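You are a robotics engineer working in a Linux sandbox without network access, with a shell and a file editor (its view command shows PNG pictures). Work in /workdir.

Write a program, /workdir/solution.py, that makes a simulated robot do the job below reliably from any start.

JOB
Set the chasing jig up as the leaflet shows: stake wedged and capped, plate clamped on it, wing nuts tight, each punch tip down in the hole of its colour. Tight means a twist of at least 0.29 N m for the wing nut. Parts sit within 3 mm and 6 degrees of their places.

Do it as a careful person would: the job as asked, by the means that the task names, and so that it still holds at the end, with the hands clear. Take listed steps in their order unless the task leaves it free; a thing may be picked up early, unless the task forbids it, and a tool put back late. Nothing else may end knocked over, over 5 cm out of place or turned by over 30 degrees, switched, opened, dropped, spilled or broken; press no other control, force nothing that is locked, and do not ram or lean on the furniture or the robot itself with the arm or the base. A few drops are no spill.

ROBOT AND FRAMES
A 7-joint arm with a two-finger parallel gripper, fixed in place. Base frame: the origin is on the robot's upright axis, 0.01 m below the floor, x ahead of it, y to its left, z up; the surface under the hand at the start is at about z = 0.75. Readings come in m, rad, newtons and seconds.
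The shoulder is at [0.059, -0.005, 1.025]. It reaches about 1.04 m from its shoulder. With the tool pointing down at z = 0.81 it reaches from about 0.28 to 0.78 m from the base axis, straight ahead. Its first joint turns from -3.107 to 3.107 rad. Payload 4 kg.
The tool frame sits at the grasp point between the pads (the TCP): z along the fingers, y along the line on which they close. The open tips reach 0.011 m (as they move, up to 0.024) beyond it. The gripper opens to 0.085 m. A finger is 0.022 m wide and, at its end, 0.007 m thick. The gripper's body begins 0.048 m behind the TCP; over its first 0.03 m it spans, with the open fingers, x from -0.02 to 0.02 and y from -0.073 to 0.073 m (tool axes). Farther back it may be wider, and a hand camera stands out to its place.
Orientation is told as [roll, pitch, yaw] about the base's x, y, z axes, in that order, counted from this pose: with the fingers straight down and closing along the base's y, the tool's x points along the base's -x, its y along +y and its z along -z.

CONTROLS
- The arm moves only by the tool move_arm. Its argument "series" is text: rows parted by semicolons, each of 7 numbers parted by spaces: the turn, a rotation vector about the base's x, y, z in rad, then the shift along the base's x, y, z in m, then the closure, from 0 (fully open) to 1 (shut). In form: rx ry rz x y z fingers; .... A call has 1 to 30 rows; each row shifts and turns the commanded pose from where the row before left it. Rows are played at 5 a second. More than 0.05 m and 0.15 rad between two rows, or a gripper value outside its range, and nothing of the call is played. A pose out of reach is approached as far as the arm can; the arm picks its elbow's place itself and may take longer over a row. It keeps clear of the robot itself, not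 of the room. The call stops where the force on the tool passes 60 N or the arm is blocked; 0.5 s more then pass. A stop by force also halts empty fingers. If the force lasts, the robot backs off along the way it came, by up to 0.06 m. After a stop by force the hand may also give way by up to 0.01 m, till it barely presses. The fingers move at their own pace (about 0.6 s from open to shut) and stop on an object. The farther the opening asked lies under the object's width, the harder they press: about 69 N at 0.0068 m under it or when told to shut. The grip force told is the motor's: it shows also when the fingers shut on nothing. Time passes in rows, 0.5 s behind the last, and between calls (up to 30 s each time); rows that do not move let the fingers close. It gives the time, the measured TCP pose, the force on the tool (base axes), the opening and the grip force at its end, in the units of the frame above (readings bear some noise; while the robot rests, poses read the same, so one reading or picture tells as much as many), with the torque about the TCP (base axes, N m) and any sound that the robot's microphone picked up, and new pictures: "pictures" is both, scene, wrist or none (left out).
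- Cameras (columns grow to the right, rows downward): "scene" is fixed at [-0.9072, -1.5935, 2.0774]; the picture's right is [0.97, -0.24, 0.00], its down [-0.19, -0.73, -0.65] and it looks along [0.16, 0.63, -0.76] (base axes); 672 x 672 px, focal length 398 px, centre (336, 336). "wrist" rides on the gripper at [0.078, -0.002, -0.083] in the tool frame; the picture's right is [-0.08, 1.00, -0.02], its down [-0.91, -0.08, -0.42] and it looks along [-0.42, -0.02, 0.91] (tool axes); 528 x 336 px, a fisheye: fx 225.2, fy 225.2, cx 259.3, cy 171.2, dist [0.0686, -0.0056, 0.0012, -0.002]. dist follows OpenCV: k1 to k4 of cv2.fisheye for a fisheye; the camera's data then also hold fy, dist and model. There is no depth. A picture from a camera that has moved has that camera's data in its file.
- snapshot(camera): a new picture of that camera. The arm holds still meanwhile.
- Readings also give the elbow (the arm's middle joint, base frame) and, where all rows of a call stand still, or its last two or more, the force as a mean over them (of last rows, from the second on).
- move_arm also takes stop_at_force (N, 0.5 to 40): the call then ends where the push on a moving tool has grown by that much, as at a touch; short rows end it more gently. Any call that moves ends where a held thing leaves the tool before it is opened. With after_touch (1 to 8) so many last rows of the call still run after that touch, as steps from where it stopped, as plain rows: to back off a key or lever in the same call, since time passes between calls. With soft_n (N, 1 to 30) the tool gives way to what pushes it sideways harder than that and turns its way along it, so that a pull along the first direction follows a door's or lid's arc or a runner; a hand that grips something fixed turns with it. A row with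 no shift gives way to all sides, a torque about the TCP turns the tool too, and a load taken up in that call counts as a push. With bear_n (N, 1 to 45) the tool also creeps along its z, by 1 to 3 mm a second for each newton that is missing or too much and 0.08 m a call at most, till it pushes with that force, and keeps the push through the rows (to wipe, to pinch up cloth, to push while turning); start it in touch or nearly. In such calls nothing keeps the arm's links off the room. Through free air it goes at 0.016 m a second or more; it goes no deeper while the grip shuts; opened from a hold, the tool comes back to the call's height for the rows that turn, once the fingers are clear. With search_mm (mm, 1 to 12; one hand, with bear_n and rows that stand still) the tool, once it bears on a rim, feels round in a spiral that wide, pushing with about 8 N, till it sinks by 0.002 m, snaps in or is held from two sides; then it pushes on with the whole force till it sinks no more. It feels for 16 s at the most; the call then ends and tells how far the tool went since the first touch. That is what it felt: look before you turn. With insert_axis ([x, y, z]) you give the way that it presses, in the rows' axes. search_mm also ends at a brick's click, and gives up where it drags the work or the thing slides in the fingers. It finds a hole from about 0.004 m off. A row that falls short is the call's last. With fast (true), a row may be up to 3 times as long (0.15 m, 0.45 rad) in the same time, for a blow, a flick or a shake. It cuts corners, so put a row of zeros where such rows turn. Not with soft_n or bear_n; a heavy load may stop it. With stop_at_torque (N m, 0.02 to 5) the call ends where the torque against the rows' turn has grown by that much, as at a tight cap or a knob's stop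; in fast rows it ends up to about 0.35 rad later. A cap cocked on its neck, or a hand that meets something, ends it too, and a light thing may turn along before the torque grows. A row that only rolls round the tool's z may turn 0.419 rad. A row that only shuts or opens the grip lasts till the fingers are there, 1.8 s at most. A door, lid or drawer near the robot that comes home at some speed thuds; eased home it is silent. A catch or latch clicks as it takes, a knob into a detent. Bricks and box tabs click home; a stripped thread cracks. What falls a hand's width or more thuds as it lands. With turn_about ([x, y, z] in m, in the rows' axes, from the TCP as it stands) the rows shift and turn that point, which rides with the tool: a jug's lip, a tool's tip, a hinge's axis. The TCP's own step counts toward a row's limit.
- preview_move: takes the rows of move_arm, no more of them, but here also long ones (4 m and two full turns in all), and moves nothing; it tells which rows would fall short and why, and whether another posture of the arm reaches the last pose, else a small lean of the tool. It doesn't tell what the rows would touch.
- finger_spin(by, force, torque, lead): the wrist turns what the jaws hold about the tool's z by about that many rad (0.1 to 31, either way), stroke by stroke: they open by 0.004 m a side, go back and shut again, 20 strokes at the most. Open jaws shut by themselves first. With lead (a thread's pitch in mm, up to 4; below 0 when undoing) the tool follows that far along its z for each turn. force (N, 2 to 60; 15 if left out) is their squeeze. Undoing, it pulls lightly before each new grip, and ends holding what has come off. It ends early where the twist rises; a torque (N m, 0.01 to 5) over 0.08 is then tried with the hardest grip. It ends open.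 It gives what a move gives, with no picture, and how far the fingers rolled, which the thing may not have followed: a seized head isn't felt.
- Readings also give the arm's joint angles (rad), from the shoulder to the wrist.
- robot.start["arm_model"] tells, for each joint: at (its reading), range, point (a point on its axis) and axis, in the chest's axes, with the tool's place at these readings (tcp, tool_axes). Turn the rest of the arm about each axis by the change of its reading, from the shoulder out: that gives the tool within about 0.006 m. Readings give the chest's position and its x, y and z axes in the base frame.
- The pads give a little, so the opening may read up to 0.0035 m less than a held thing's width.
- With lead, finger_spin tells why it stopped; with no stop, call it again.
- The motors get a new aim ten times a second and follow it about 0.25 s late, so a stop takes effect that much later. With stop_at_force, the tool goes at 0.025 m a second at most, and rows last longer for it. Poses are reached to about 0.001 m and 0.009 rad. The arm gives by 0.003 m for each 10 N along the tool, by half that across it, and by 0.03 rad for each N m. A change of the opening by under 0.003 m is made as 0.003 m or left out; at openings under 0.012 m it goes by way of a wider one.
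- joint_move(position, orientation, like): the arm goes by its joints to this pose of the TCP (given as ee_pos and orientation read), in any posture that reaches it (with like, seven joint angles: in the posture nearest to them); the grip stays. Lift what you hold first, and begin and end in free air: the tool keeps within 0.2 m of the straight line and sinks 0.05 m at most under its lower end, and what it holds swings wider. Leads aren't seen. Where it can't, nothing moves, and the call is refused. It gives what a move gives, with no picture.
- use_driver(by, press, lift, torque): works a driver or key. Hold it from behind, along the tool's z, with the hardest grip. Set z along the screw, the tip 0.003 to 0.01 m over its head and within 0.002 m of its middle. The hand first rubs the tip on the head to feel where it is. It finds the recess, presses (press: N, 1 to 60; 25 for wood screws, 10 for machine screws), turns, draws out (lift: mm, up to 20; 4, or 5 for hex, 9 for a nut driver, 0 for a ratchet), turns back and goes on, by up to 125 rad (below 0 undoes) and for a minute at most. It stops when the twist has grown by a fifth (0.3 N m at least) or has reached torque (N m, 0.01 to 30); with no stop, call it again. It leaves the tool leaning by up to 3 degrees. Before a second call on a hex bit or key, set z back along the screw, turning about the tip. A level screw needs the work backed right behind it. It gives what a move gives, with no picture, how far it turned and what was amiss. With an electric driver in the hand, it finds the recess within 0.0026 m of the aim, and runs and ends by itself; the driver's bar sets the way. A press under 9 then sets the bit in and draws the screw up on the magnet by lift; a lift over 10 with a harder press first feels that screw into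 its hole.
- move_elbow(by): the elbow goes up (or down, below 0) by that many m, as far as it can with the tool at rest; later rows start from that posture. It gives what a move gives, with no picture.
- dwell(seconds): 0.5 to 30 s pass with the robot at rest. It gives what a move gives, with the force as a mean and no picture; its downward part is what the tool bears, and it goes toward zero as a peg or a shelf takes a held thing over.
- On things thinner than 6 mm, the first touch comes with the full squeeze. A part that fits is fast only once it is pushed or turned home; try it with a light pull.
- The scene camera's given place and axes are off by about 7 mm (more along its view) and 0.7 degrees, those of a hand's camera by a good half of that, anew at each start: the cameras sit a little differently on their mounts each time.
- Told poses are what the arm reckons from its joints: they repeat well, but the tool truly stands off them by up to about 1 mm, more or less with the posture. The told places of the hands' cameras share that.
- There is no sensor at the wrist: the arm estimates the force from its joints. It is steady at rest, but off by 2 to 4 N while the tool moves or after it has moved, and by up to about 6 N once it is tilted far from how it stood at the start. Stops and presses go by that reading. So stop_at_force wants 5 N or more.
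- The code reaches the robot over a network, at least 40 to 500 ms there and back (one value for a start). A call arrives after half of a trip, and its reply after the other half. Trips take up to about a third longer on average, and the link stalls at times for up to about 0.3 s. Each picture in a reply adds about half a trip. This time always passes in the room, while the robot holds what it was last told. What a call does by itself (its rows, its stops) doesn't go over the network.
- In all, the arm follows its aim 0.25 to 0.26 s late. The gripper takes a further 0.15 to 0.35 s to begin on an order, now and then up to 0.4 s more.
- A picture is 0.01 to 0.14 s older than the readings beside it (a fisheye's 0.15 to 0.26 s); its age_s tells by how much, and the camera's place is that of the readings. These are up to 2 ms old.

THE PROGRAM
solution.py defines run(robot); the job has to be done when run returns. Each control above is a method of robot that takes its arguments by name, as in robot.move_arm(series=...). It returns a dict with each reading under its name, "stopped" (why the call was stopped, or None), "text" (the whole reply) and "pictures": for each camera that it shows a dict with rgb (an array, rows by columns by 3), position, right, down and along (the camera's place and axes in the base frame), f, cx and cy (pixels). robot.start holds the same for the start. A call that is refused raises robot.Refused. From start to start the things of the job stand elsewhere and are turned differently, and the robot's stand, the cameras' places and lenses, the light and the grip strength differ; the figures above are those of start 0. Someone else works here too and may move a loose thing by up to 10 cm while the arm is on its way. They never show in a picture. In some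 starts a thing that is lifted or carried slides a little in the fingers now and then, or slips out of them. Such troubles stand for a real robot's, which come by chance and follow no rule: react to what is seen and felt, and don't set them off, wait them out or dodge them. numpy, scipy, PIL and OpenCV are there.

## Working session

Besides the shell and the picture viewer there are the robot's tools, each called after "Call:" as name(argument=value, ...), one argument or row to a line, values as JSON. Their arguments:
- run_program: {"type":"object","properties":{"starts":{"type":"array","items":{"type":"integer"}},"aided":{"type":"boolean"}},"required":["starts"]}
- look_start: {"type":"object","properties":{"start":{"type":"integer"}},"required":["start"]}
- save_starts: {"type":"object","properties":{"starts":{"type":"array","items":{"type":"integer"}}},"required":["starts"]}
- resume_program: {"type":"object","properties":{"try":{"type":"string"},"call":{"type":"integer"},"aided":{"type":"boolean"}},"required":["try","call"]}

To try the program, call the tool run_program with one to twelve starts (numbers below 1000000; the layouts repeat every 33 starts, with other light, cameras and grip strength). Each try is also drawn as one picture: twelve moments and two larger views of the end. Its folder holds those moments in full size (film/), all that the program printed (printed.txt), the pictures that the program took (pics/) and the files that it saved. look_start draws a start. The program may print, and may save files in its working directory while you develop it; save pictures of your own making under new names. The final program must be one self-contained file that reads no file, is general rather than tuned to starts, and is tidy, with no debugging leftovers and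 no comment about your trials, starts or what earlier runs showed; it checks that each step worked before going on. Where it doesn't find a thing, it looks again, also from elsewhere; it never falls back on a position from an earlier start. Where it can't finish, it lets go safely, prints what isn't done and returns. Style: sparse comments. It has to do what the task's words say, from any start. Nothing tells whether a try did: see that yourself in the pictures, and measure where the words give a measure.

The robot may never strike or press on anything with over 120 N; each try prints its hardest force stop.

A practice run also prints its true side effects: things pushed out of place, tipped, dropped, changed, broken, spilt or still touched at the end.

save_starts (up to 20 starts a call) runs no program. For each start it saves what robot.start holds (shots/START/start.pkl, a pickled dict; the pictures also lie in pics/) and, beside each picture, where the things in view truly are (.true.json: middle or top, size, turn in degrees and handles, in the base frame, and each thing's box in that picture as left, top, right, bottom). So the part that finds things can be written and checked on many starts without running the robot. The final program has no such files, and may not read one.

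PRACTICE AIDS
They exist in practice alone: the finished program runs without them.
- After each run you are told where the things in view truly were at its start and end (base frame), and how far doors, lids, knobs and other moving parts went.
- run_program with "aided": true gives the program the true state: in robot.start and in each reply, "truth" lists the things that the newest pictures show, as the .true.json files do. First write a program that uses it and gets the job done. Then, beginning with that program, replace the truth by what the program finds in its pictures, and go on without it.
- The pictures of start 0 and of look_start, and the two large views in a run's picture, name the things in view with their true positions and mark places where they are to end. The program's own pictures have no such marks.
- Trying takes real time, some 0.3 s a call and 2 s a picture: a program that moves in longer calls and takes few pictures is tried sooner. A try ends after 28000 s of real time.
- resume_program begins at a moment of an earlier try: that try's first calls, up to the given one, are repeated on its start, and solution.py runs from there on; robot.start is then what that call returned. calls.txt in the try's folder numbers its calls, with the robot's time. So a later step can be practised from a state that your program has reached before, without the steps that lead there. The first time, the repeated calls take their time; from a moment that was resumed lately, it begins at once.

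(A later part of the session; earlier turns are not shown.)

```bash
cd /workdir && cat src/b_parts.py src/c_pictures.py
```

```text
# ---------------------------------------------------------------- models

ORIGIN = UP = (0, 0, 0)
FRONT = pose(R=np.array([[0, 0, -1], [-1, 0, 0], [0, 1, 0]]))
SIDE = pose(R=rot(EX * np.pi / 2))
POSTS = [flat(ORIGIN, k * 120 * DEG) for k in range(3)]
HOLES = [(-50.6 + 44.7 * k, -158.3) for k in range(4)]
BOARD_TOP, BLOCK_TOP, RACK_TOP, POST_TOP, STUD_TOP = 23.1, 82.4, 71.9, 131.1, 154.5
BLOCK, STUD, SLOT_FLOOR = 38.9, 95.3, 44


def draw_jig(shape):
    shape.prism(rect(-96.7, 134.8, -184.1, 130.1), 0, BOARD_TOP)
    shape.prism(rect(-BLOCK, BLOCK, -BLOCK, BLOCK), BOARD_TOP, BLOCK_TOP)
    shape.mark(rect(-9.8, 9.8, -11.8, 11.8), BLOCK_TOP)
    shape.mark(rect(-6.2, 6.2, SLOT_FLOOR, 60.4), BLOCK, FRONT)
    post = np.array([(82.2, BOARD_TOP), (118.1, BOARD_TOP), (118.1, POST_TOP), (84.6, POST_TOP), (82.2, 126)])
    for T in POSTS:
        shape.prism(post, -12.3, 12.3, T @ SIDE)
        shape.prism(circle(3.1, STUD, n=12), POST_TOP, STUD_TOP, T, smooth=True, foot=False)
    shape.prism(rect(-69.4, 102.7, -175.5, -141.1), BOARD_TOP, RACK_TOP)
    for x, y in HOLES:
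        shape.mark(circle(14.2, x, y, 16), RACK_TOP)
        shape.mark(circle(6.8, x, y, 12), RACK_TOP)
    for x, y in rect(-83, 121, -170, 116):
        shape.solid(np.vstack([lifted(circle(9, x, y, 6), z) for z in (BOARD_TOP, BOARD_TOP + 7)]))


def draw_stake(shape):
    shape.prism(circle(24, n=36), 51, 73.2, smooth=True)
    shape.prism(rect(-9.8, 9.8, -11.6, 11.6), 0, 51, top=False)
    for yaw in (0, np.pi):
        shape.mark(rect(-6.5, 6.5, 10.8, 29.2), 9.8, flat(ORIGIN, yaw) @ FRONT)


def draw_wedge(shape):
    shape.prism(np.array([(-60.5, 0), (60.5, 0), (60.5, 9.8), (-60.5, 19.2)]), -5.8, 5.8, SIDE)


def draw_cap(shape):
    shape.prism(circle(28.2, n=48), 0, 16.3, smooth=True)


def draw_plate(shape):
    shape.prism(circle(79.2, n=64), 17, 18.4, smooth=True)
    shape.solid(np.vstack([lifted(circle(52), 0), lifted(circle(76), 17)]))


def draw_dog(shape):
    half = [(-25.7, 4.6), (-15.3, 10.5), (22.9, 10.5)]
    shape.prism(np.array([(x, -y) for x, y in half] + half[::-1]), 0, 9.8)
    shape.mark(circle(4.2, n=14), 9.8)
    shape.mark(circle(2.6, 15.3, n=10), 9.8)


def draw_nut(shape):
    shape.prism(circle(7.4), 0, 10.6, smooth=True)
    wing = np.array([(6.8, 2.8), (13, 5.5), (18.4, 10.2), (19.2, 14), (18.7, 18.3), (16, 19.8), (11.8, 19), (6.8, 10.6)])
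    for yaw in (0, np.pi):
        shape.prism(wing, -1.7, 1.7, flat(ORIGIN, yaw) @ FRONT, smooth=True)


def draw_punch(shape):
    shape.prism(circle(5.9), 0, 94.5, smooth=True, foot=False)


def draw_stand(shape):
    shape.prism(rect(-89.5, 89.5, -29, 29), 0, 50.5)


def draw_keeper(shape):
    shape.prism(rect(-38.5, 38.5, -38.5, 38.5), 0, 38)


class Kind:
    """A kind of thing. Each rest is a tilt that it can lie at, and the turn after which it looks the same."""

    def __init__(self, name, draw, step, rests):
        self.name, self.draw, self.step, self.tilts = name, draw, step, rests

    def resize(self, scale):
        self.mm = scale * MM
        self.shape = Shape(self.step, self.mm)
        self.draw(self.shape)
        self.shape.finish()
        self.corners = np.vstack(self.shape.corners)
        self.middle = (self.corners.min(axis=0) + self.corners.max(axis=0)) / 2
        self.radius = norm(self.corners - self.middle).max()
        self.rests = []
        for tilt, period in self.tilts:
            R = rot(np.array(tilt) * DEG)
            lowest = (self.corners @ R.T)[:, 2].min()
            self.rests.append((pose(np.r_[-(R @ self.middle)[:2], -lowest], R), period * DEG))


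JIG = Kind("jig", draw_jig, 6, [])
STAKE = Kind("stake", draw_stake, 2, [(UP, 0)])
WEDGE = Kind("wedge", draw_wedge, 3, [(UP, 360)])
CAP = Kind("cap", draw_cap, 3, [(UP, 0)])
PLATE = Kind("plate", draw_plate, 6, [(UP, 0)])
DOG = Kind("dog", draw_dog, 2, [(UP, 360)])
NUT = Kind("wing nut", draw_nut, 1.5, [(UP, 180), ((0, 90, 0), 360)])
PUNCH = Kind("punch", draw_punch, 2, [(UP, 0)])
STAND = Kind("punch stand", draw_stand, 6, [(UP, 180)])
KEEPER = Kind("keeper", draw_keeper, 6, [(UP, 90)])
KINDS = [JIG, STAKE, WEDGE, CAP, PLATE, DOG, NUT, PUNCH, STAND, KEEPER]


class Thing:
    def __init__(self, kind, T):
        self.kind, self.T = kind, T

    @property
    def middle(self):
        return apply(self.T, self.kind.middle)

    def solids(self):
        return [apply(self.T, corners) for corners in self.kind.shape.corners]


def unhidden(things):
    """A test for which points an eye sees past these things."""
    def keep(points, eye):
        seen = np.ones(len(points), bool)
        for thing in things:
            back = inv(thing.T)
            seen &= ~thing.kind.shape.hides(apply(back, points), apply(back, eye))
        return seen
    return keep


# ---------------------------------------------------------------- pictures

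def sample(image, uv):
    """Bilinear samples of an image at an array of pixel positions."""
    spots = uv.reshape(-1, 2).astype(np.float32)
    grid = np.vstack([spots, np.zeros((1024 - len(spots) % 1024, 2), np.float32)]).reshape(-1, 1024, 2)
    values = cv2.remap(image, grid, None, cv2.INTER_LINEAR)
    return values.reshape(-1, *image.shape[2:])[:len(spots)].reshape(uv.shape[:-1] + image.shape[2:])


def disc(radius):
    return cv2.getStructuringElement(cv2.MORPH_ELLIPSE, (2 * radius + 1,) * 2)


def chroma(rgb):
    """Log ratios red/green and blue/green."""
    logs = np.log(np.asarray(rgb, np.float32) + 4)
    return logs[..., ::2] - logs[..., 1:2]


def edge_field(rgb):
    """Per pixel, the direction of the edge as a doubled angle from the first axis; clear edges have length 1."""
    image = cv2.GaussianBlur(np.dstack([np.log(rgb[..., 1] + 4), 2 * chroma(rgb)]), (0, 0), 0.7)
    dx, dy = np.gradient(image, axis=(0, 1))
    tensor = np.dstack([(dy * dy - dx * dx).sum(2), (-2 * dx * dy).sum(2), (dx * dx + dy * dy).sum(2)])
    tensor = cv2.GaussianBlur(tensor, (0, 0), 0.7)
    return tensor[..., :2] / (tensor[..., 2:] + 0.003)


class Optics:
    """What all views share: the correction (shift, turn) of the camera's told place, and the table top's chroma."""

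    def __init__(self):
        self.mount, self.green = np.zeros(6), np.zeros(2)


class View:
    """A picture of the wrist camera."""

    def __init__(self, picture, tool, gap, optics):
        u, _, vt = np.linalg.svd(np.array([picture["right"], picture["down"], picture["along"]]).T)
        self.told = pose(picture["position"], u @ vt)
        self.tool, self.gap, self.optics = tool, gap, optics
        self.focal = np.array([picture["f"], picture["fy"]])
        self.centre = np.array([picture["cx"], picture["cy"]]) - 0.5
        self.lens = np.r_[np.asarray(picture["dist"])[::-1], 1.0]
        self.rgb = np.asarray(picture["rgb"], np.float32)

    def camera(self, mount=None):
        mount = self.optics.mount if mount is None else mount
        return self.told @ pose(mount[:3], rot(mount[3:6]))

    @property
    def eye(self):
        return self.camera()[:3, 3]

    def project(self, points, mount=None):
        q = apply(inv(self.camera(mount)), points)
        r = np.hypot(q[..., 0], q[..., 1]) + 1e-12
        angle = np.minimum(np.arctan2(r, q[..., 2]), 1.5)
        return q[..., :2] * (angle * np.polyval(self.lens, angle ** 2) / r)[..., None] * self.focal + self.centre

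    def rays(self, uv):
        m = (np.asarray(uv, float) - self.centre) / self.focal
        angle = radius = np.minimum(norm(m), 1.45)
        for _ in range(8):
            angle = radius / np.polyval(self.lens, angle ** 2)
        local = np.concatenate([unit(m) * np.sin(angle)[..., None], np.cos(angle)[..., None]], axis=-1)
        return local @ self.camera()[:3, :3].T

    def on_level(self, uv, z):
        rays, eye = self.rays(uv), self.eye
        return eye + rays * ((z - eye[2]) / np.minimum(rays[..., 2], -1e-3))[..., None]

    def cover(self, solids, grow=0):
        """Mask of the pixels that these convex solids cover."""
        mask = np.zeros(self.rgb.shape[:2], np.uint8)
        camera = self.camera()
        steps = np.linspace(0, 1, 8, endpoint=False)[:, None]
        for corners in solids:
            q = apply(inv(camera), corners)
            if q[:, 2].max() < 0.01:
                continue
            q[:, 2] = np.maximum(q[:, 2], 0.003)
            rim = q[cv2.convexHull((q[:, :2] / q[:, 2:]).astype(np.float32), returnPoints=False)[:, 0]]
            loop = rim[:, None] + steps * (np.roll(rim, -1, axis=0) - rim)[:, None]
            uv = self.project(apply(camera, loop.reshape(-1, 3)))
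            cv2.fillPoly(mask, [np.round(uv * 8).astype(np.int32)], 1, shift=3)
        if grow:
            mask = cv2.dilate(mask, disc(grow))
        return mask > 0

    def clear(self):
        rows, cols = np.indices(self.rgb.shape[:2])
        clear = np.hypot(cols - self.centre[0], rows - self.centre[1]) < 254
        clear[:2] = clear[-2:] = clear[:, :2] = clear[:, -2:] = False
        fingers = [apply(self.tool, s) for s in gripper_solids(self.gap)]
        return (clear & ~self.cover(fingers, 3 if self.optics.mount.any() else 16)).astype(np.float32)

    def edges(self):
        return edge_field(self.rgb)

    def table_colour(self):
        """The chroma of the greenest of the large even areas."""
        rgb = cv2.blur(self.rgb, (5, 5))
        colours = chroma(rgb[(self.clear > 0) & (rgb.max(axis=2) < 200)])[::7]
        colour = np.median(colours[colours[:, 0] < np.percentile(colours[:, 0], 12)], axis=0)
        for _ in range(5):
            colour = np.average(colours, axis=0, weights=(norm(colours - colour) < 0.07) + 1e-9)
        return colour

    def oddness(self):
        """How unlike the table top each pixel is; the top itself stays under about 1."""
        rgb = cv2.GaussianBlur(self.rgb, (0, 0), 0.8)
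        tint, light = norm(chroma(rgb) - self.optics.green), np.log(rgb[..., 1] + 4)
        plain = (tint < 0.07) * self.clear + np.float32(1e-4)
        usual = cv2.blur(light * plain, (41, 41)) / cv2.blur(plain, (41, 41))
        return np.minimum(np.hypot(tint / 0.08, (light - usual) / 0.4) + (rgb.min(axis=2) > 210), 4).astype(np.float32)

    def foreign(self, uv):
        return np.clip(sample(self.oddness, uv) - 0.75, 0, 1)

    def trace(self, shape, T, keep=None, mount=None):
        """A shape's visible edge points: their indices, which are outline, their pixels and directions."""
        eye = self.camera(mount)[:3, 3]
        index, outline = shape.visible(apply(np.linalg.inv(T), eye))
        points = apply(T, shape.points[index])
        uv = self.project(points, mount)
        along = unit(self.project(apply(T, shape.points[index] + shape.tangents[index] * 1e-4), mount) - uv)
        use = (sample(self.clear, uv) > 0.99) & (keep(points, eye) if keep else True)
        return index[use], outline[use], uv[use], along[use]

    def find_edges(self, uv, along, reach):
        """For model edge pixels: the picture's edge nearby, its normal and a weight."""
        normal = along[:, ::-1] * [1, -1]
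        offsets = np.arange(-reach - 1, reach + 1.01, 0.5)
        spots = uv[:, None] + offsets[:, None] * normal[:, None]
        profile = sum(sample(self.rgb, spots + k * along[:, None]) for k in (-1, 0, 1)) / 3
        slope = norm(ndimage.gaussian_filter1d(profile, 1.3, axis=1, order=1, mode="nearest")) * 2
        left, middle, right = slope[:, :-2], slope[:, 1:-1], slope[:, 2:]
        offsets = offsets[1:-1]
        merit = np.sqrt(middle) * ((middle >= left) & (middle > right)) * np.exp(-(offsets / reach) ** 2)
        best = np.arange(len(uv)), merit.argmax(axis=1)
        bend = np.minimum(left[best] - 2 * middle[best] + right[best], -1e-6)
        offset = offsets[best[1]] + np.clip(0.25 * (left[best] - right[best]) / bend, -0.5, 0.5)
        weight = np.clip((middle[best] - 2) / 8, 0, 1) * (merit[best] > 0)
        found = uv + offset[:, None] * normal
        return found, normal, weight * (sample(self.clear, found) > 0.99)


class Fit:
    """Robust least squares of a shape's edges against the edges in some views.

    `place(x)` gives the shape's pose for parameters x, and `spread` how far each is expected to lie
    from its first value. With `calibrate`, the last six parameters are the camera mount.
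    """

    def __init__(self, shape, views, place, first, spread, reaches, keep=None, calibrate=False):
        def errors(x):
            T, mount = place(x), x[-6:] if calibrate else None
            return np.concatenate([((view.project(apply(T, points), mount) - found) * normal).sum(1)
                                   for view, points, found, normal, _ in matches])

        first, spread = np.array(first, float), np.array(spread, float)
        self.x, self.quality = first, 0.0
        for reach in reaches:
            matches = []
            for view in views:
                index, _, uv, along = view.trace(shape, place(self.x), keep, self.x[-6:] if calibrate else None)
                if len(index) > 5:
                    matches.append((view, shape.points[index], *view.find_edges(uv, along, reach)))
            if not matches:
                break
            strength, misfit = np.concatenate([m[4] for m in matches]), errors(self.x)
            J = np.array([errors(self.x + d) - misfit for d in np.diag(spread * 1e-4)]).T * 1e4
            step = np.zeros(len(first))
            for tolerance in np.array([1.0, 0.5, 0.3, 0.25]) * reach:
                weight = strength / (1 + ((misfit + J @ step) / tolerance) ** 2) ** 2
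                H = J.T @ (J * weight[:, None]) + np.eye(len(first))
                step = -np.linalg.solve(H, J.T @ (weight * misfit) + (self.x - first) / spread)
            self.x = self.x + step * spread
            self.quality = np.mean((np.abs(misfit + J @ step) < 0.8) & (strength > 0.1))
        self.T = place(self.x)


def agreement(shape, T, views, keep=None):
    """How well the views show a shape: edge support, contrast with the table top, and warmth of its colour."""
    support, weights, contrast, warmth = [], [], [], []
    for view in views:
        index, outline, uv, along = view.trace(shape, T, keep)
        angle = 2 * np.arctan2(along[:, 0], along[:, 1])
        support.extend((sample(view.edges, uv) * np.c_[np.cos(angle), np.sin(angle)]).sum(1))
        weights.extend(np.where(outline, 1, 0.4))
        normal = along[:, ::-1] * [1, -1]
        bulge = view.project(apply(T, shape.points[index] + (shape.face1 + shape.face2)[index] * 1e-4)) - uv
        out = (2.5 * normal * np.sign((bulge * normal).sum(1))[:, None])[outline]
        contrast.extend(view.foreign(uv[outline] - out) - view.foreign(uv[outline] + 1.4 * out))
        warmth.extend(chroma(sample(view.rgb, uv[outline] - out)) - view.optics.green)
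    if len(contrast) < 10:
        return 0.0, 0.0, np.zeros(2)
    return np.average(support, weights=weights), np.mean(contrast), np.median(warmth, axis=0)
```

```bash
cd /workdir && cat src/d_see.py src/e_arm.py src/f_bench.py
```

```text
# ---------------------------------------------------------------- finding things

def level_grid(centre, half, cell):
    steps = np.arange(-round(half / cell), round(half / cell) + 1) * cell
    return centre + steps[:, None, None] * EX + steps[None, :, None] * EY


def peaks(score, size, floor):
    spots = np.argwhere((score == ndimage.maximum_filter(score, size)) & (score > floor))
    return spots[np.argsort(-score[tuple(spots.T)])]


def fill(image, corners, value):
    """Paints the hull of some (row, column) positions."""
    cv2.fillConvexPoly(image, cv2.convexHull(np.round(corners[:, 1::-1] * 16).astype(np.int32)), value, shift=4)


def sized_pose(x):
    return flat(x[:3], x[3]) @ np.diag([x[4], x[4], x[4], 1])


def jig_guesses(view, table):
    """Jig poses (x, y, z, yaw, scale) that put the rack on four dark holes in a row."""
    grid = level_grid(np.r_[view.eye[:2], table + RACK_TOP * MM], 0.42, 1.5 * MM)
    uv = view.project(grid)
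    light = np.log(cv2.GaussianBlur(sample(view.rgb, uv).max(axis=2), (0, 0), 1.2) + 10)
    around = [np.roll(light, step, (0, 1)) for step in np.round(circle(7, n=10)).astype(int)]
    score = (np.min(around, axis=0) - light) * (sample(view.clear, uv) > 0.99)
    holes = grid[tuple(peaks(score, 13, 0.25)[:25].T)]
    for a, b in itertools.permutations(holes, 2):
        scale = norm(b - a) / ((HOLES[3][0] - HOLES[0][0]) * MM)
        if 0.8 < scale < 1.3 and all(norm(holes - a - (b - a) * t).min() < 0.005 for t in (1 / 3, 2 / 3)):
            T = flat(a, bearing(b - a))
            yield np.r_[apply(T, -np.r_[HOLES[0], RACK_TOP] * MM * scale), yaw_of(T), scale]


def features(view, uv):
    return np.dstack([edge_field(sample(view.rgb, uv)), view.foreign(uv)])


def top_view(views, grid, known, layers=features):
    """Layers on a level grid, blended from the views past the known things, and how well each cell was seen."""
    total, weights = np.zeros(grid.shape, np.float32), np.zeros(grid.shape[:2], np.float32)
    solids = [solid for thing in known for solid in thing.solids()]
    for view in views:
        reach = 1.3 * (view.eye[2] - grid[0, 0, 2])
        rows = np.flatnonzero(np.abs(grid[:, 0, 0] - view.eye[0]) < reach)
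        cols = np.flatnonzero(np.abs(grid[0, :, 1] - view.eye[1]) < reach)
        if min(len(rows), len(cols)) < 5:
            continue
        near = np.s_[rows[0]:rows[-1] + 1, cols[0]:cols[-1] + 1]
        uv, rays = view.project(grid[near]), view.eye - grid[near]
        weight = sample(view.clear * ~view.cover(solids, 1), uv) * (0.3 / norm(rays)) ** 4 * unit(rays)[..., 2] ** 6
        total[near] += weight[..., None] * layers(view, uv)
        weights[near] += weight
    return total / (weights[..., None] + 1e-3), weights


def template(kind, T, cell, size):
    """What `top_view` would show of a thing near the origin."""
    index, _ = kind.shape.visible(apply(inv(T), 2 * EZ))
    spots = np.round(apply(T, kind.shape.points[index])[:, :2] / cell).astype(int) + size
    angles = 2 * bearing(T[:3, :3] @ kind.shape.tangents[index].T)
    image = np.zeros((2 * size + 1, 2 * size + 1, 3), np.float32)
    np.add.at(image, tuple(spots.T), np.c_[np.cos(angles), np.sin(angles), 0 * angles] / len(index))
    inside = np.zeros(image.shape[:2], np.uint8)
    for corners in kind.shape.corners:
        fill(inside, apply(T, corners) / cell + size, 1)
    ring = cv2.dilate(inside, disc(3)) - inside
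    image[..., 2] = (inside / inside.sum() - ring / ring.sum()) / 2
    return image


def guesses(kind, views, centre, half, cell, known, count):
    """Likely poses of a thing that rests at the height of `centre`, a few for each way it can lie."""
    size = int(kind.radius / cell) + 5
    grid = level_grid(centre, half + size * cell, cell)
    for rest, period in kind.rests:
        index, _ = kind.shape.visible(apply(inv(rest), 2 * EZ))
        seen, _ = top_view(views, grid + EZ * np.median(apply(rest, kind.shape.points[index])[:, 2]), known)
        yaws = np.linspace(0, period, int(period * min(size / 3, 10)) + 1, endpoint=False)
        best, best_yaw = 0, 0
        for yaw in yaws:
            score = cv2.matchTemplate(seen, template(kind, flat(ORIGIN, yaw) @ rest, cell, size), cv2.TM_CCORR)
            best, best_yaw = np.maximum(best, score), np.where(score > best, yaw, best_yaw)
        for i, j in peaks(best, size, 0.3)[:count]:
            yield flat(grid[i + size, j + size], best_yaw[i, j]) @ rest


def settle(kind, T, views, keep, reaches=(5, 3, 2, 2)):
    """The best fitting pose near T for a thing that keeps its tilt and about its height."""
    middle = apply(T, kind.middle)
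    return Fit(kind.shape, views, lambda x: shifted(turned(T, EZ * x[3], middle), x[:3]),
               np.zeros(4), [0.005, 0.005, 0.0001, 0.2], reaches, keep).T


def best_views(views, point, count=3):
    clear = [view for view in views if sample(view.clear, view.project(point[None]))[0] > 0.99]
    return sorted(clear, key=lambda view: norm(view.eye - point))[:count]


# ---------------------------------------------------------------- arm

SHOULDER = np.array([0.06, 0.0, 1.025])
UPPER_ARM, FOREARM, WRIST = 0.4208, 0.3143, 0.3095
OPEN = 0.085


class Trouble(Exception):
    """A step did not work."""


def wrist_of(T):
    return T[:3, 3] - T[:3, 2] * WRIST - SHOULDER


def angle_about(a, b, axis):
    return np.arctan2((np.cross(a, b) * axis).sum(-1), (a * b).sum(-1))


def posture(T):
    """Strain and joint angles of the easiest elbow-up posture for a tool pose."""
    w, z = wrist_of(T), T[:3, 2]
    d = norm(w)
    if not 0.262 < d < 0.728 or norm(w[:2]) < 0.2:
        return np.inf, None
    swivel = np.arange(-48, 49, 6) * DEG
    side = unit(np.cross(EZ, w))
    lift = np.arccos((UPPER_ARM ** 2 + d ** 2 - FOREARM ** 2) / (2 * UPPER_ARM * d))
    out = np.cos(swivel)[:, None] * np.cross(w / d, side) + np.sin(swivel)[:, None] * side
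    upper = np.cos(lift) * w / d + np.sin(lift) * out
    fore = unit(w - upper * UPPER_ARM)
    axis2, axis4, axis6 = unit(np.cross(EZ, upper)), unit(np.cross(upper, fore)), unit(np.cross(fore, z))
    q = np.c_[np.arctan2(upper[:, 1], upper[:, 0]), np.arccos(upper[:, 2]), -angle_about(axis2, axis4, upper),
              angle_about(upper, fore, axis4), -angle_about(axis4, axis6, fore), angle_about(fore, z, axis6),
              -angle_about(axis6, -T[:3, 1], z)]
    near = np.c_[(q[:, 5] - 1.7) / 0.27, (0.6 - q[:, 5]) / 0.3, (np.abs(q[:, 6]) - 2.55) / 0.4,
                 (np.abs(q[:, 4]) - 1.5) / 0.7]
    strain = swivel ** 2 * 2 + (np.maximum(near, 0) ** 2).sum(1) + max(0, (d - 0.68) / 0.05) ** 2
    strain[near.max(axis=1) > 1] = np.inf
    return strain.min(), q[strain.argmin()]


def split_pose(T, last_joint):
    """Bearing, radius, height, lean and twist of a pose; the twist unwrapped like the last joint."""
    p = T[:3, 3] - SHOULDER
    R = rot(-EZ * bearing(p)) @ T[:3, :3]
    lean = unit(np.cross(-EZ, R[:, 2])) * np.arccos(np.clip(-R[2, 2], -1, 1))
    twist = np.pi + yaw_of(rot(-lean) @ R @ TOOL_DOWN)
    return np.array([bearing(p), norm(p[:2]), T[2, 3], lean[0], lean[1], last_joint + wrap(twist - last_joint)])


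def join_pose(v):
    R = rot(EZ * v[0]) @ rot([v[3], v[4], 0]) @ hand(v[5] - np.pi)
    return pose(SHOULDER * [1, 1, 0] + heading(v[0]) * v[1] + EZ * v[2], R)


def within_reach(T, limit):
    w = wrist_of(T)
    far = np.sqrt(max(limit ** 2 - w[2] ** 2, 0.0))
    near = np.sqrt(max(0.265 ** 2 - w[2] ** 2, 0.2 ** 2))
    return shifted(T, heading(bearing(w)) * (np.clip(norm(w[:2]), near, far) - norm(w[:2])))


def between(A, B, step=0.045, turn=0.14):
    shift, vector = B[:3, 3] - A[:3, 3], rotvec(B[:3, :3] @ A[:3, :3].T)
    n = int(max(1, np.ceil(norm(shift) / step), np.ceil(norm(vector) / turn)))
    return [pose(A[:3, 3] + shift * t, rot(vector * t) @ A[:3, :3]) for t in np.arange(1, n + 1) / n]


def arc(A, last_joint, B, height, radius=1.0, lean=1.0):
    """Three legs of poses: up from A to a height, round the base within a radius, and down to B."""
    a, b = split_pose(A, last_joint), split_pose(B, posture(B)[1][6])
    high_a, high_b = (np.r_[v[:2], max(v[2], height), v[3:]] for v in (a, b))
    in_a, in_b = (np.r_[v[0], min(v[1], radius), v[2], v[3:5] * lean, v[5]] for v in (high_a, high_b))
    limit = max(0.71, norm(wrist_of(A)), norm(wrist_of(B)))

    def leg(u, v):
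        d = v - u
        n = int(max(norm(d[:3] * [max(u[1], v[1]), 1, 1]) / 0.04, (abs(d[0] + d[5]) + norm(d[3:5])) / 0.13) + 0.99)
        return [within_reach(join_pose(u + d * (i + 1) / n), limit) for i in range(n)]

    return leg(a, high_a), leg(high_a, in_a) + leg(in_a, in_b) + leg(in_b, high_b), leg(high_b, b)[:-1] + [B]


def series(start, poses, closure):
    rows = []
    for A, B in zip([start] + poses, poses):
        row = np.r_[rotvec(B[:3, :3] @ A[:3, :3].T), B[:3, 3] - A[:3, 3], closure]
        rows.append(" ".join(f"{v:.6f}" for v in row))
    return "; ".join(rows)


class Arm:
    """The robot's controls, worked with absolute poses. `aim` follows the commanded pose."""

    def __init__(self, robot):
        self.robot, self.closure, self.optics = robot, 0.0, Optics()
        self.note(robot.start)
        self.aim = self.tool

    def note(self, reply):
        self.reply = reply
        self.tool = pose(reply["ee_pos"], Rotation.from_euler("xyz", reply["orientation"]).as_matrix() @ TOOL_DOWN)
        self.gap, self.force = reply["finger_gap"], np.array(reply["ft_force"])
        self.last_joint = reply["joint angles"][6]
        return reply

    def play(self, poses, **options):
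        """Moves through the poses; False where it was stopped or fell short."""
        poses = [T for A, B in zip([self.aim] + poses, poses) for T in between(A, B, 0.049, 0.148)]
        for i in range(0, len(poses), 30):
            part = poses[i:i + 30]
            reply = self.note(self.robot.move_arm(series=series(self.aim, part, self.closure), **options))
            if reply["stopped"] or "out of reach" in reply["text"]:
                self.aim = self.tool
                return False
            self.aim = self.tool if "bear_n" in options else part[-1]
        return True

    def line(self, T, step=0.045, **options):
        return self.play(between(self.aim, T, step), **options)

    def move(self, by, step=0.02, **options):
        return self.line(shifted(self.aim, by), step, **options)

    def settle(self, T):
        """In free air: a fine move from the measured pose, in the whole steps that the arm can make."""
        shift = np.round((T - self.tool)[:3, 3] / MM) * MM
        turn = np.round(rotvec(T[:3, :3] @ self.tool[:3, :3].T) / (0.5 * DEG)) * 0.5 * DEG
        self.aim = self.tool
        if shift.any() or turn.any():
            self.line(shifted(turned(self.tool, turn, self.tool[:3, 3]), shift), 0.01)

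    def press(self, goal, way, force, past=0.004, step=0.003):
        """Advances along a way until a little past the goal or until it is held up; gives what is left to go."""
        left = (goal - self.tool)[:3, 3] @ way
        for _ in range(4):
            free = self.move(way * ((goal - self.aim)[:3, 3] @ way + past), step, stop_at_force=force)
            before, left = left, (goal - self.tool)[:3, 3] @ way
            if free or left < 0.001 or before - left < 0.001:
                break
        return left

    def call(self, control, **arguments):
        reply = self.note(getattr(self.robot, control)(**arguments))
        self.aim = self.tool
        return reply

    def ease(self):
        """Raises the elbow again where earlier moves have swung it aside."""
        strain, joints = posture(self.tool)
        if np.isfinite(strain) and abs(self.reply["joint angles"][2]) > abs(joints[2]) + 0.25:
            self.call("move_elbow", by=0.2)

    def can_follow(self, poses):
        poses = poses[::-1][::len(poses) // 30 + 1][::-1]
        return "would fall short" not in self.robot.preview_move(series=series(self.aim, poses, self.closure))

    def jaws(self, gap):
        closure = float(np.clip(1 - gap / OPEN, 0, 1))
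        if closure != self.closure:
            self.closure = closure
            self.play([self.aim])

    def view(self):
        return View(self.reply["pictures"]["wrist"], self.tool, self.gap, self.optics)

    def look(self):
        self.play([self.aim], pictures="wrist")
        return self.view()


# ---------------------------------------------------------------- the bench

CELL = 2 * MM
SLOTS = (-64.5, -21.5, 21.5, 64.5)


def opened(mask, radius):
    return cv2.morphologyEx(mask.astype(np.uint8), cv2.MORPH_OPEN, disc(int(radius / CELL))) > 0


def rating(thing, views, keep):
    """From about 0.7 up, the views show the thing there."""
    support, contrast, colour = agreement(thing.kind.shape, thing.T, views, keep)
    warmth = colour[0] - colour[1]
    off_colour = {STAKE: warmth - 0.25, DOG: warmth - 0.2, CAP: 0.4 - warmth}.get(thing.kind, 0)
    return support + contrast / 2 - np.clip(3 * off_colour, 0, 0.6)


def refined(kind, T, views, keep):
    """The thing that fits best near a guess, tried either way round, and its rating."""
    turns = (0, np.pi) if kind in (WEDGE, DOG) else (0,)
    things = [Thing(kind, settle(kind, turned(T, EZ * turn, apply(T, kind.middle)), views, keep)) for turn in turns]
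    return max(((rating(thing, views, keep), thing) for thing in things), key=lambda pair: pair[0])


def colour_at(points, views, keep):
    """The chroma of the most strongly coloured of the looks that the views had at some points."""
    colours = [chroma(sample(view.rgb, view.project(points)))[
        keep(points, view.eye) & (sample(view.clear, view.project(points)) > 0.99)] - view.optics.green for view in views]
    colours = [np.median(colour, axis=0) for colour in colours if len(colour) > len(points) / 2]
    return np.median(sorted(colours, key=norm)[len(colours) // 2:], axis=0) if colours else np.zeros(2)


class Bench:
    """What is known of the table: the jig with the parts on it, loose things, and the heights of all else."""

    def __init__(self, jig):
        self.jig, self.z = jig, jig[2, 3]
        self.grid = level_grid(jig[:3, 3], 0.85, CELL)
        self.placed, self.loose = [Thing(JIG, jig)], []

    def others(self, thing=None):
        return [other for other in self.placed + self.loose if other is not thing]

    def cells(self, points):
        return (points[..., :2] - self.grid[0, 0, :2]) / CELL

    def at(self, image, points):
        i, j = np.clip(np.round(self.cells(points)).astype(int), 0, len(image) - 1).T
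        return image[i, j]

    def chart(self, views):
        """Maps the table top. What is broad or lies beyond it counts as a wall, other unknown things as low."""
        odd, weight = top_view(views, self.grid, self.others(), lambda view, uv: sample(view.oddness, uv)[..., None])
        covered = cv2.dilate(self.relief(self.others()), disc(4)) > self.z
        odd = np.where(weight > 0.004, odd[..., 0], 4) * ~covered
        labels, _ = ndimage.label(opened(odd < 1.1, 0.016) | covered)
        top = np.argwhere(labels == self.at(labels, self.jig[:3, 3]))
        self.table = np.zeros(odd.shape, np.uint8)
        fill(self.table, cv2.boxPoints(cv2.minAreaRect(top.astype(np.float32))), 1)
        odd *= self.table
        beyond = (ndimage.distance_transform_edt(self.table == 0) * CELL > 0.07) & (norm(self.grid[..., :2]) > 0.6)
        self.walls = opened(odd > 1.1, 0.05) | beyond
        self.bulky = opened(odd > 2.5, 0.02) | self.walls
        self.clutter = np.float32(self.z + np.where(self.walls, 0.34, 0.05 * opened(odd > 2.5, 0.012)))

    def relief(self, things):
        heights = np.zeros(self.grid.shape[:2], np.float32)
        for solid in sorted((solid for thing in things for solid in thing.solids()), key=lambda s: s[:, 2].max()):
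            fill(heights, self.cells(solid), solid[:, 2].max())
        return heights

    def take_stock(self, views, counts):
        """Finds up to so many things of each kind on the table."""
        self.loose = []
        for group in ((PLATE, STAND, KEEPER, CAP, STAKE), (WEDGE, DOG, NUT)):
            self.chart(views)
            keep, found = unhidden(self.others()), []
            for kind in group:
                for T in guesses(kind, views, self.jig[:3, 3], 0.7, CELL, self.others(), counts[kind] + 6):
                    if self.at(self.table, T[:3, 3]) and (PLATE in group or not self.at(self.bulky, T[:3, 3])):
                        found.append(refined(kind, T, best_views(views, T[:3, 3]), keep))
            for score, thing in sorted(found, key=lambda pair: -pair[0]):
                room = sum(other.kind is thing.kind for other in self.loose) < counts[thing.kind]
                if score > 0.6 and room and self.at(self.relief(self.others()), thing.middle) < self.z:
                    self.loose.append(thing); thing.score = score
                    if thing.kind is STAND:
                        self.loose += [Thing(PUNCH, thing.T @ pose(np.array([x, 0, 6]) * STAND.mm)) for x in SLOTS]
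        self.chart(views)
```

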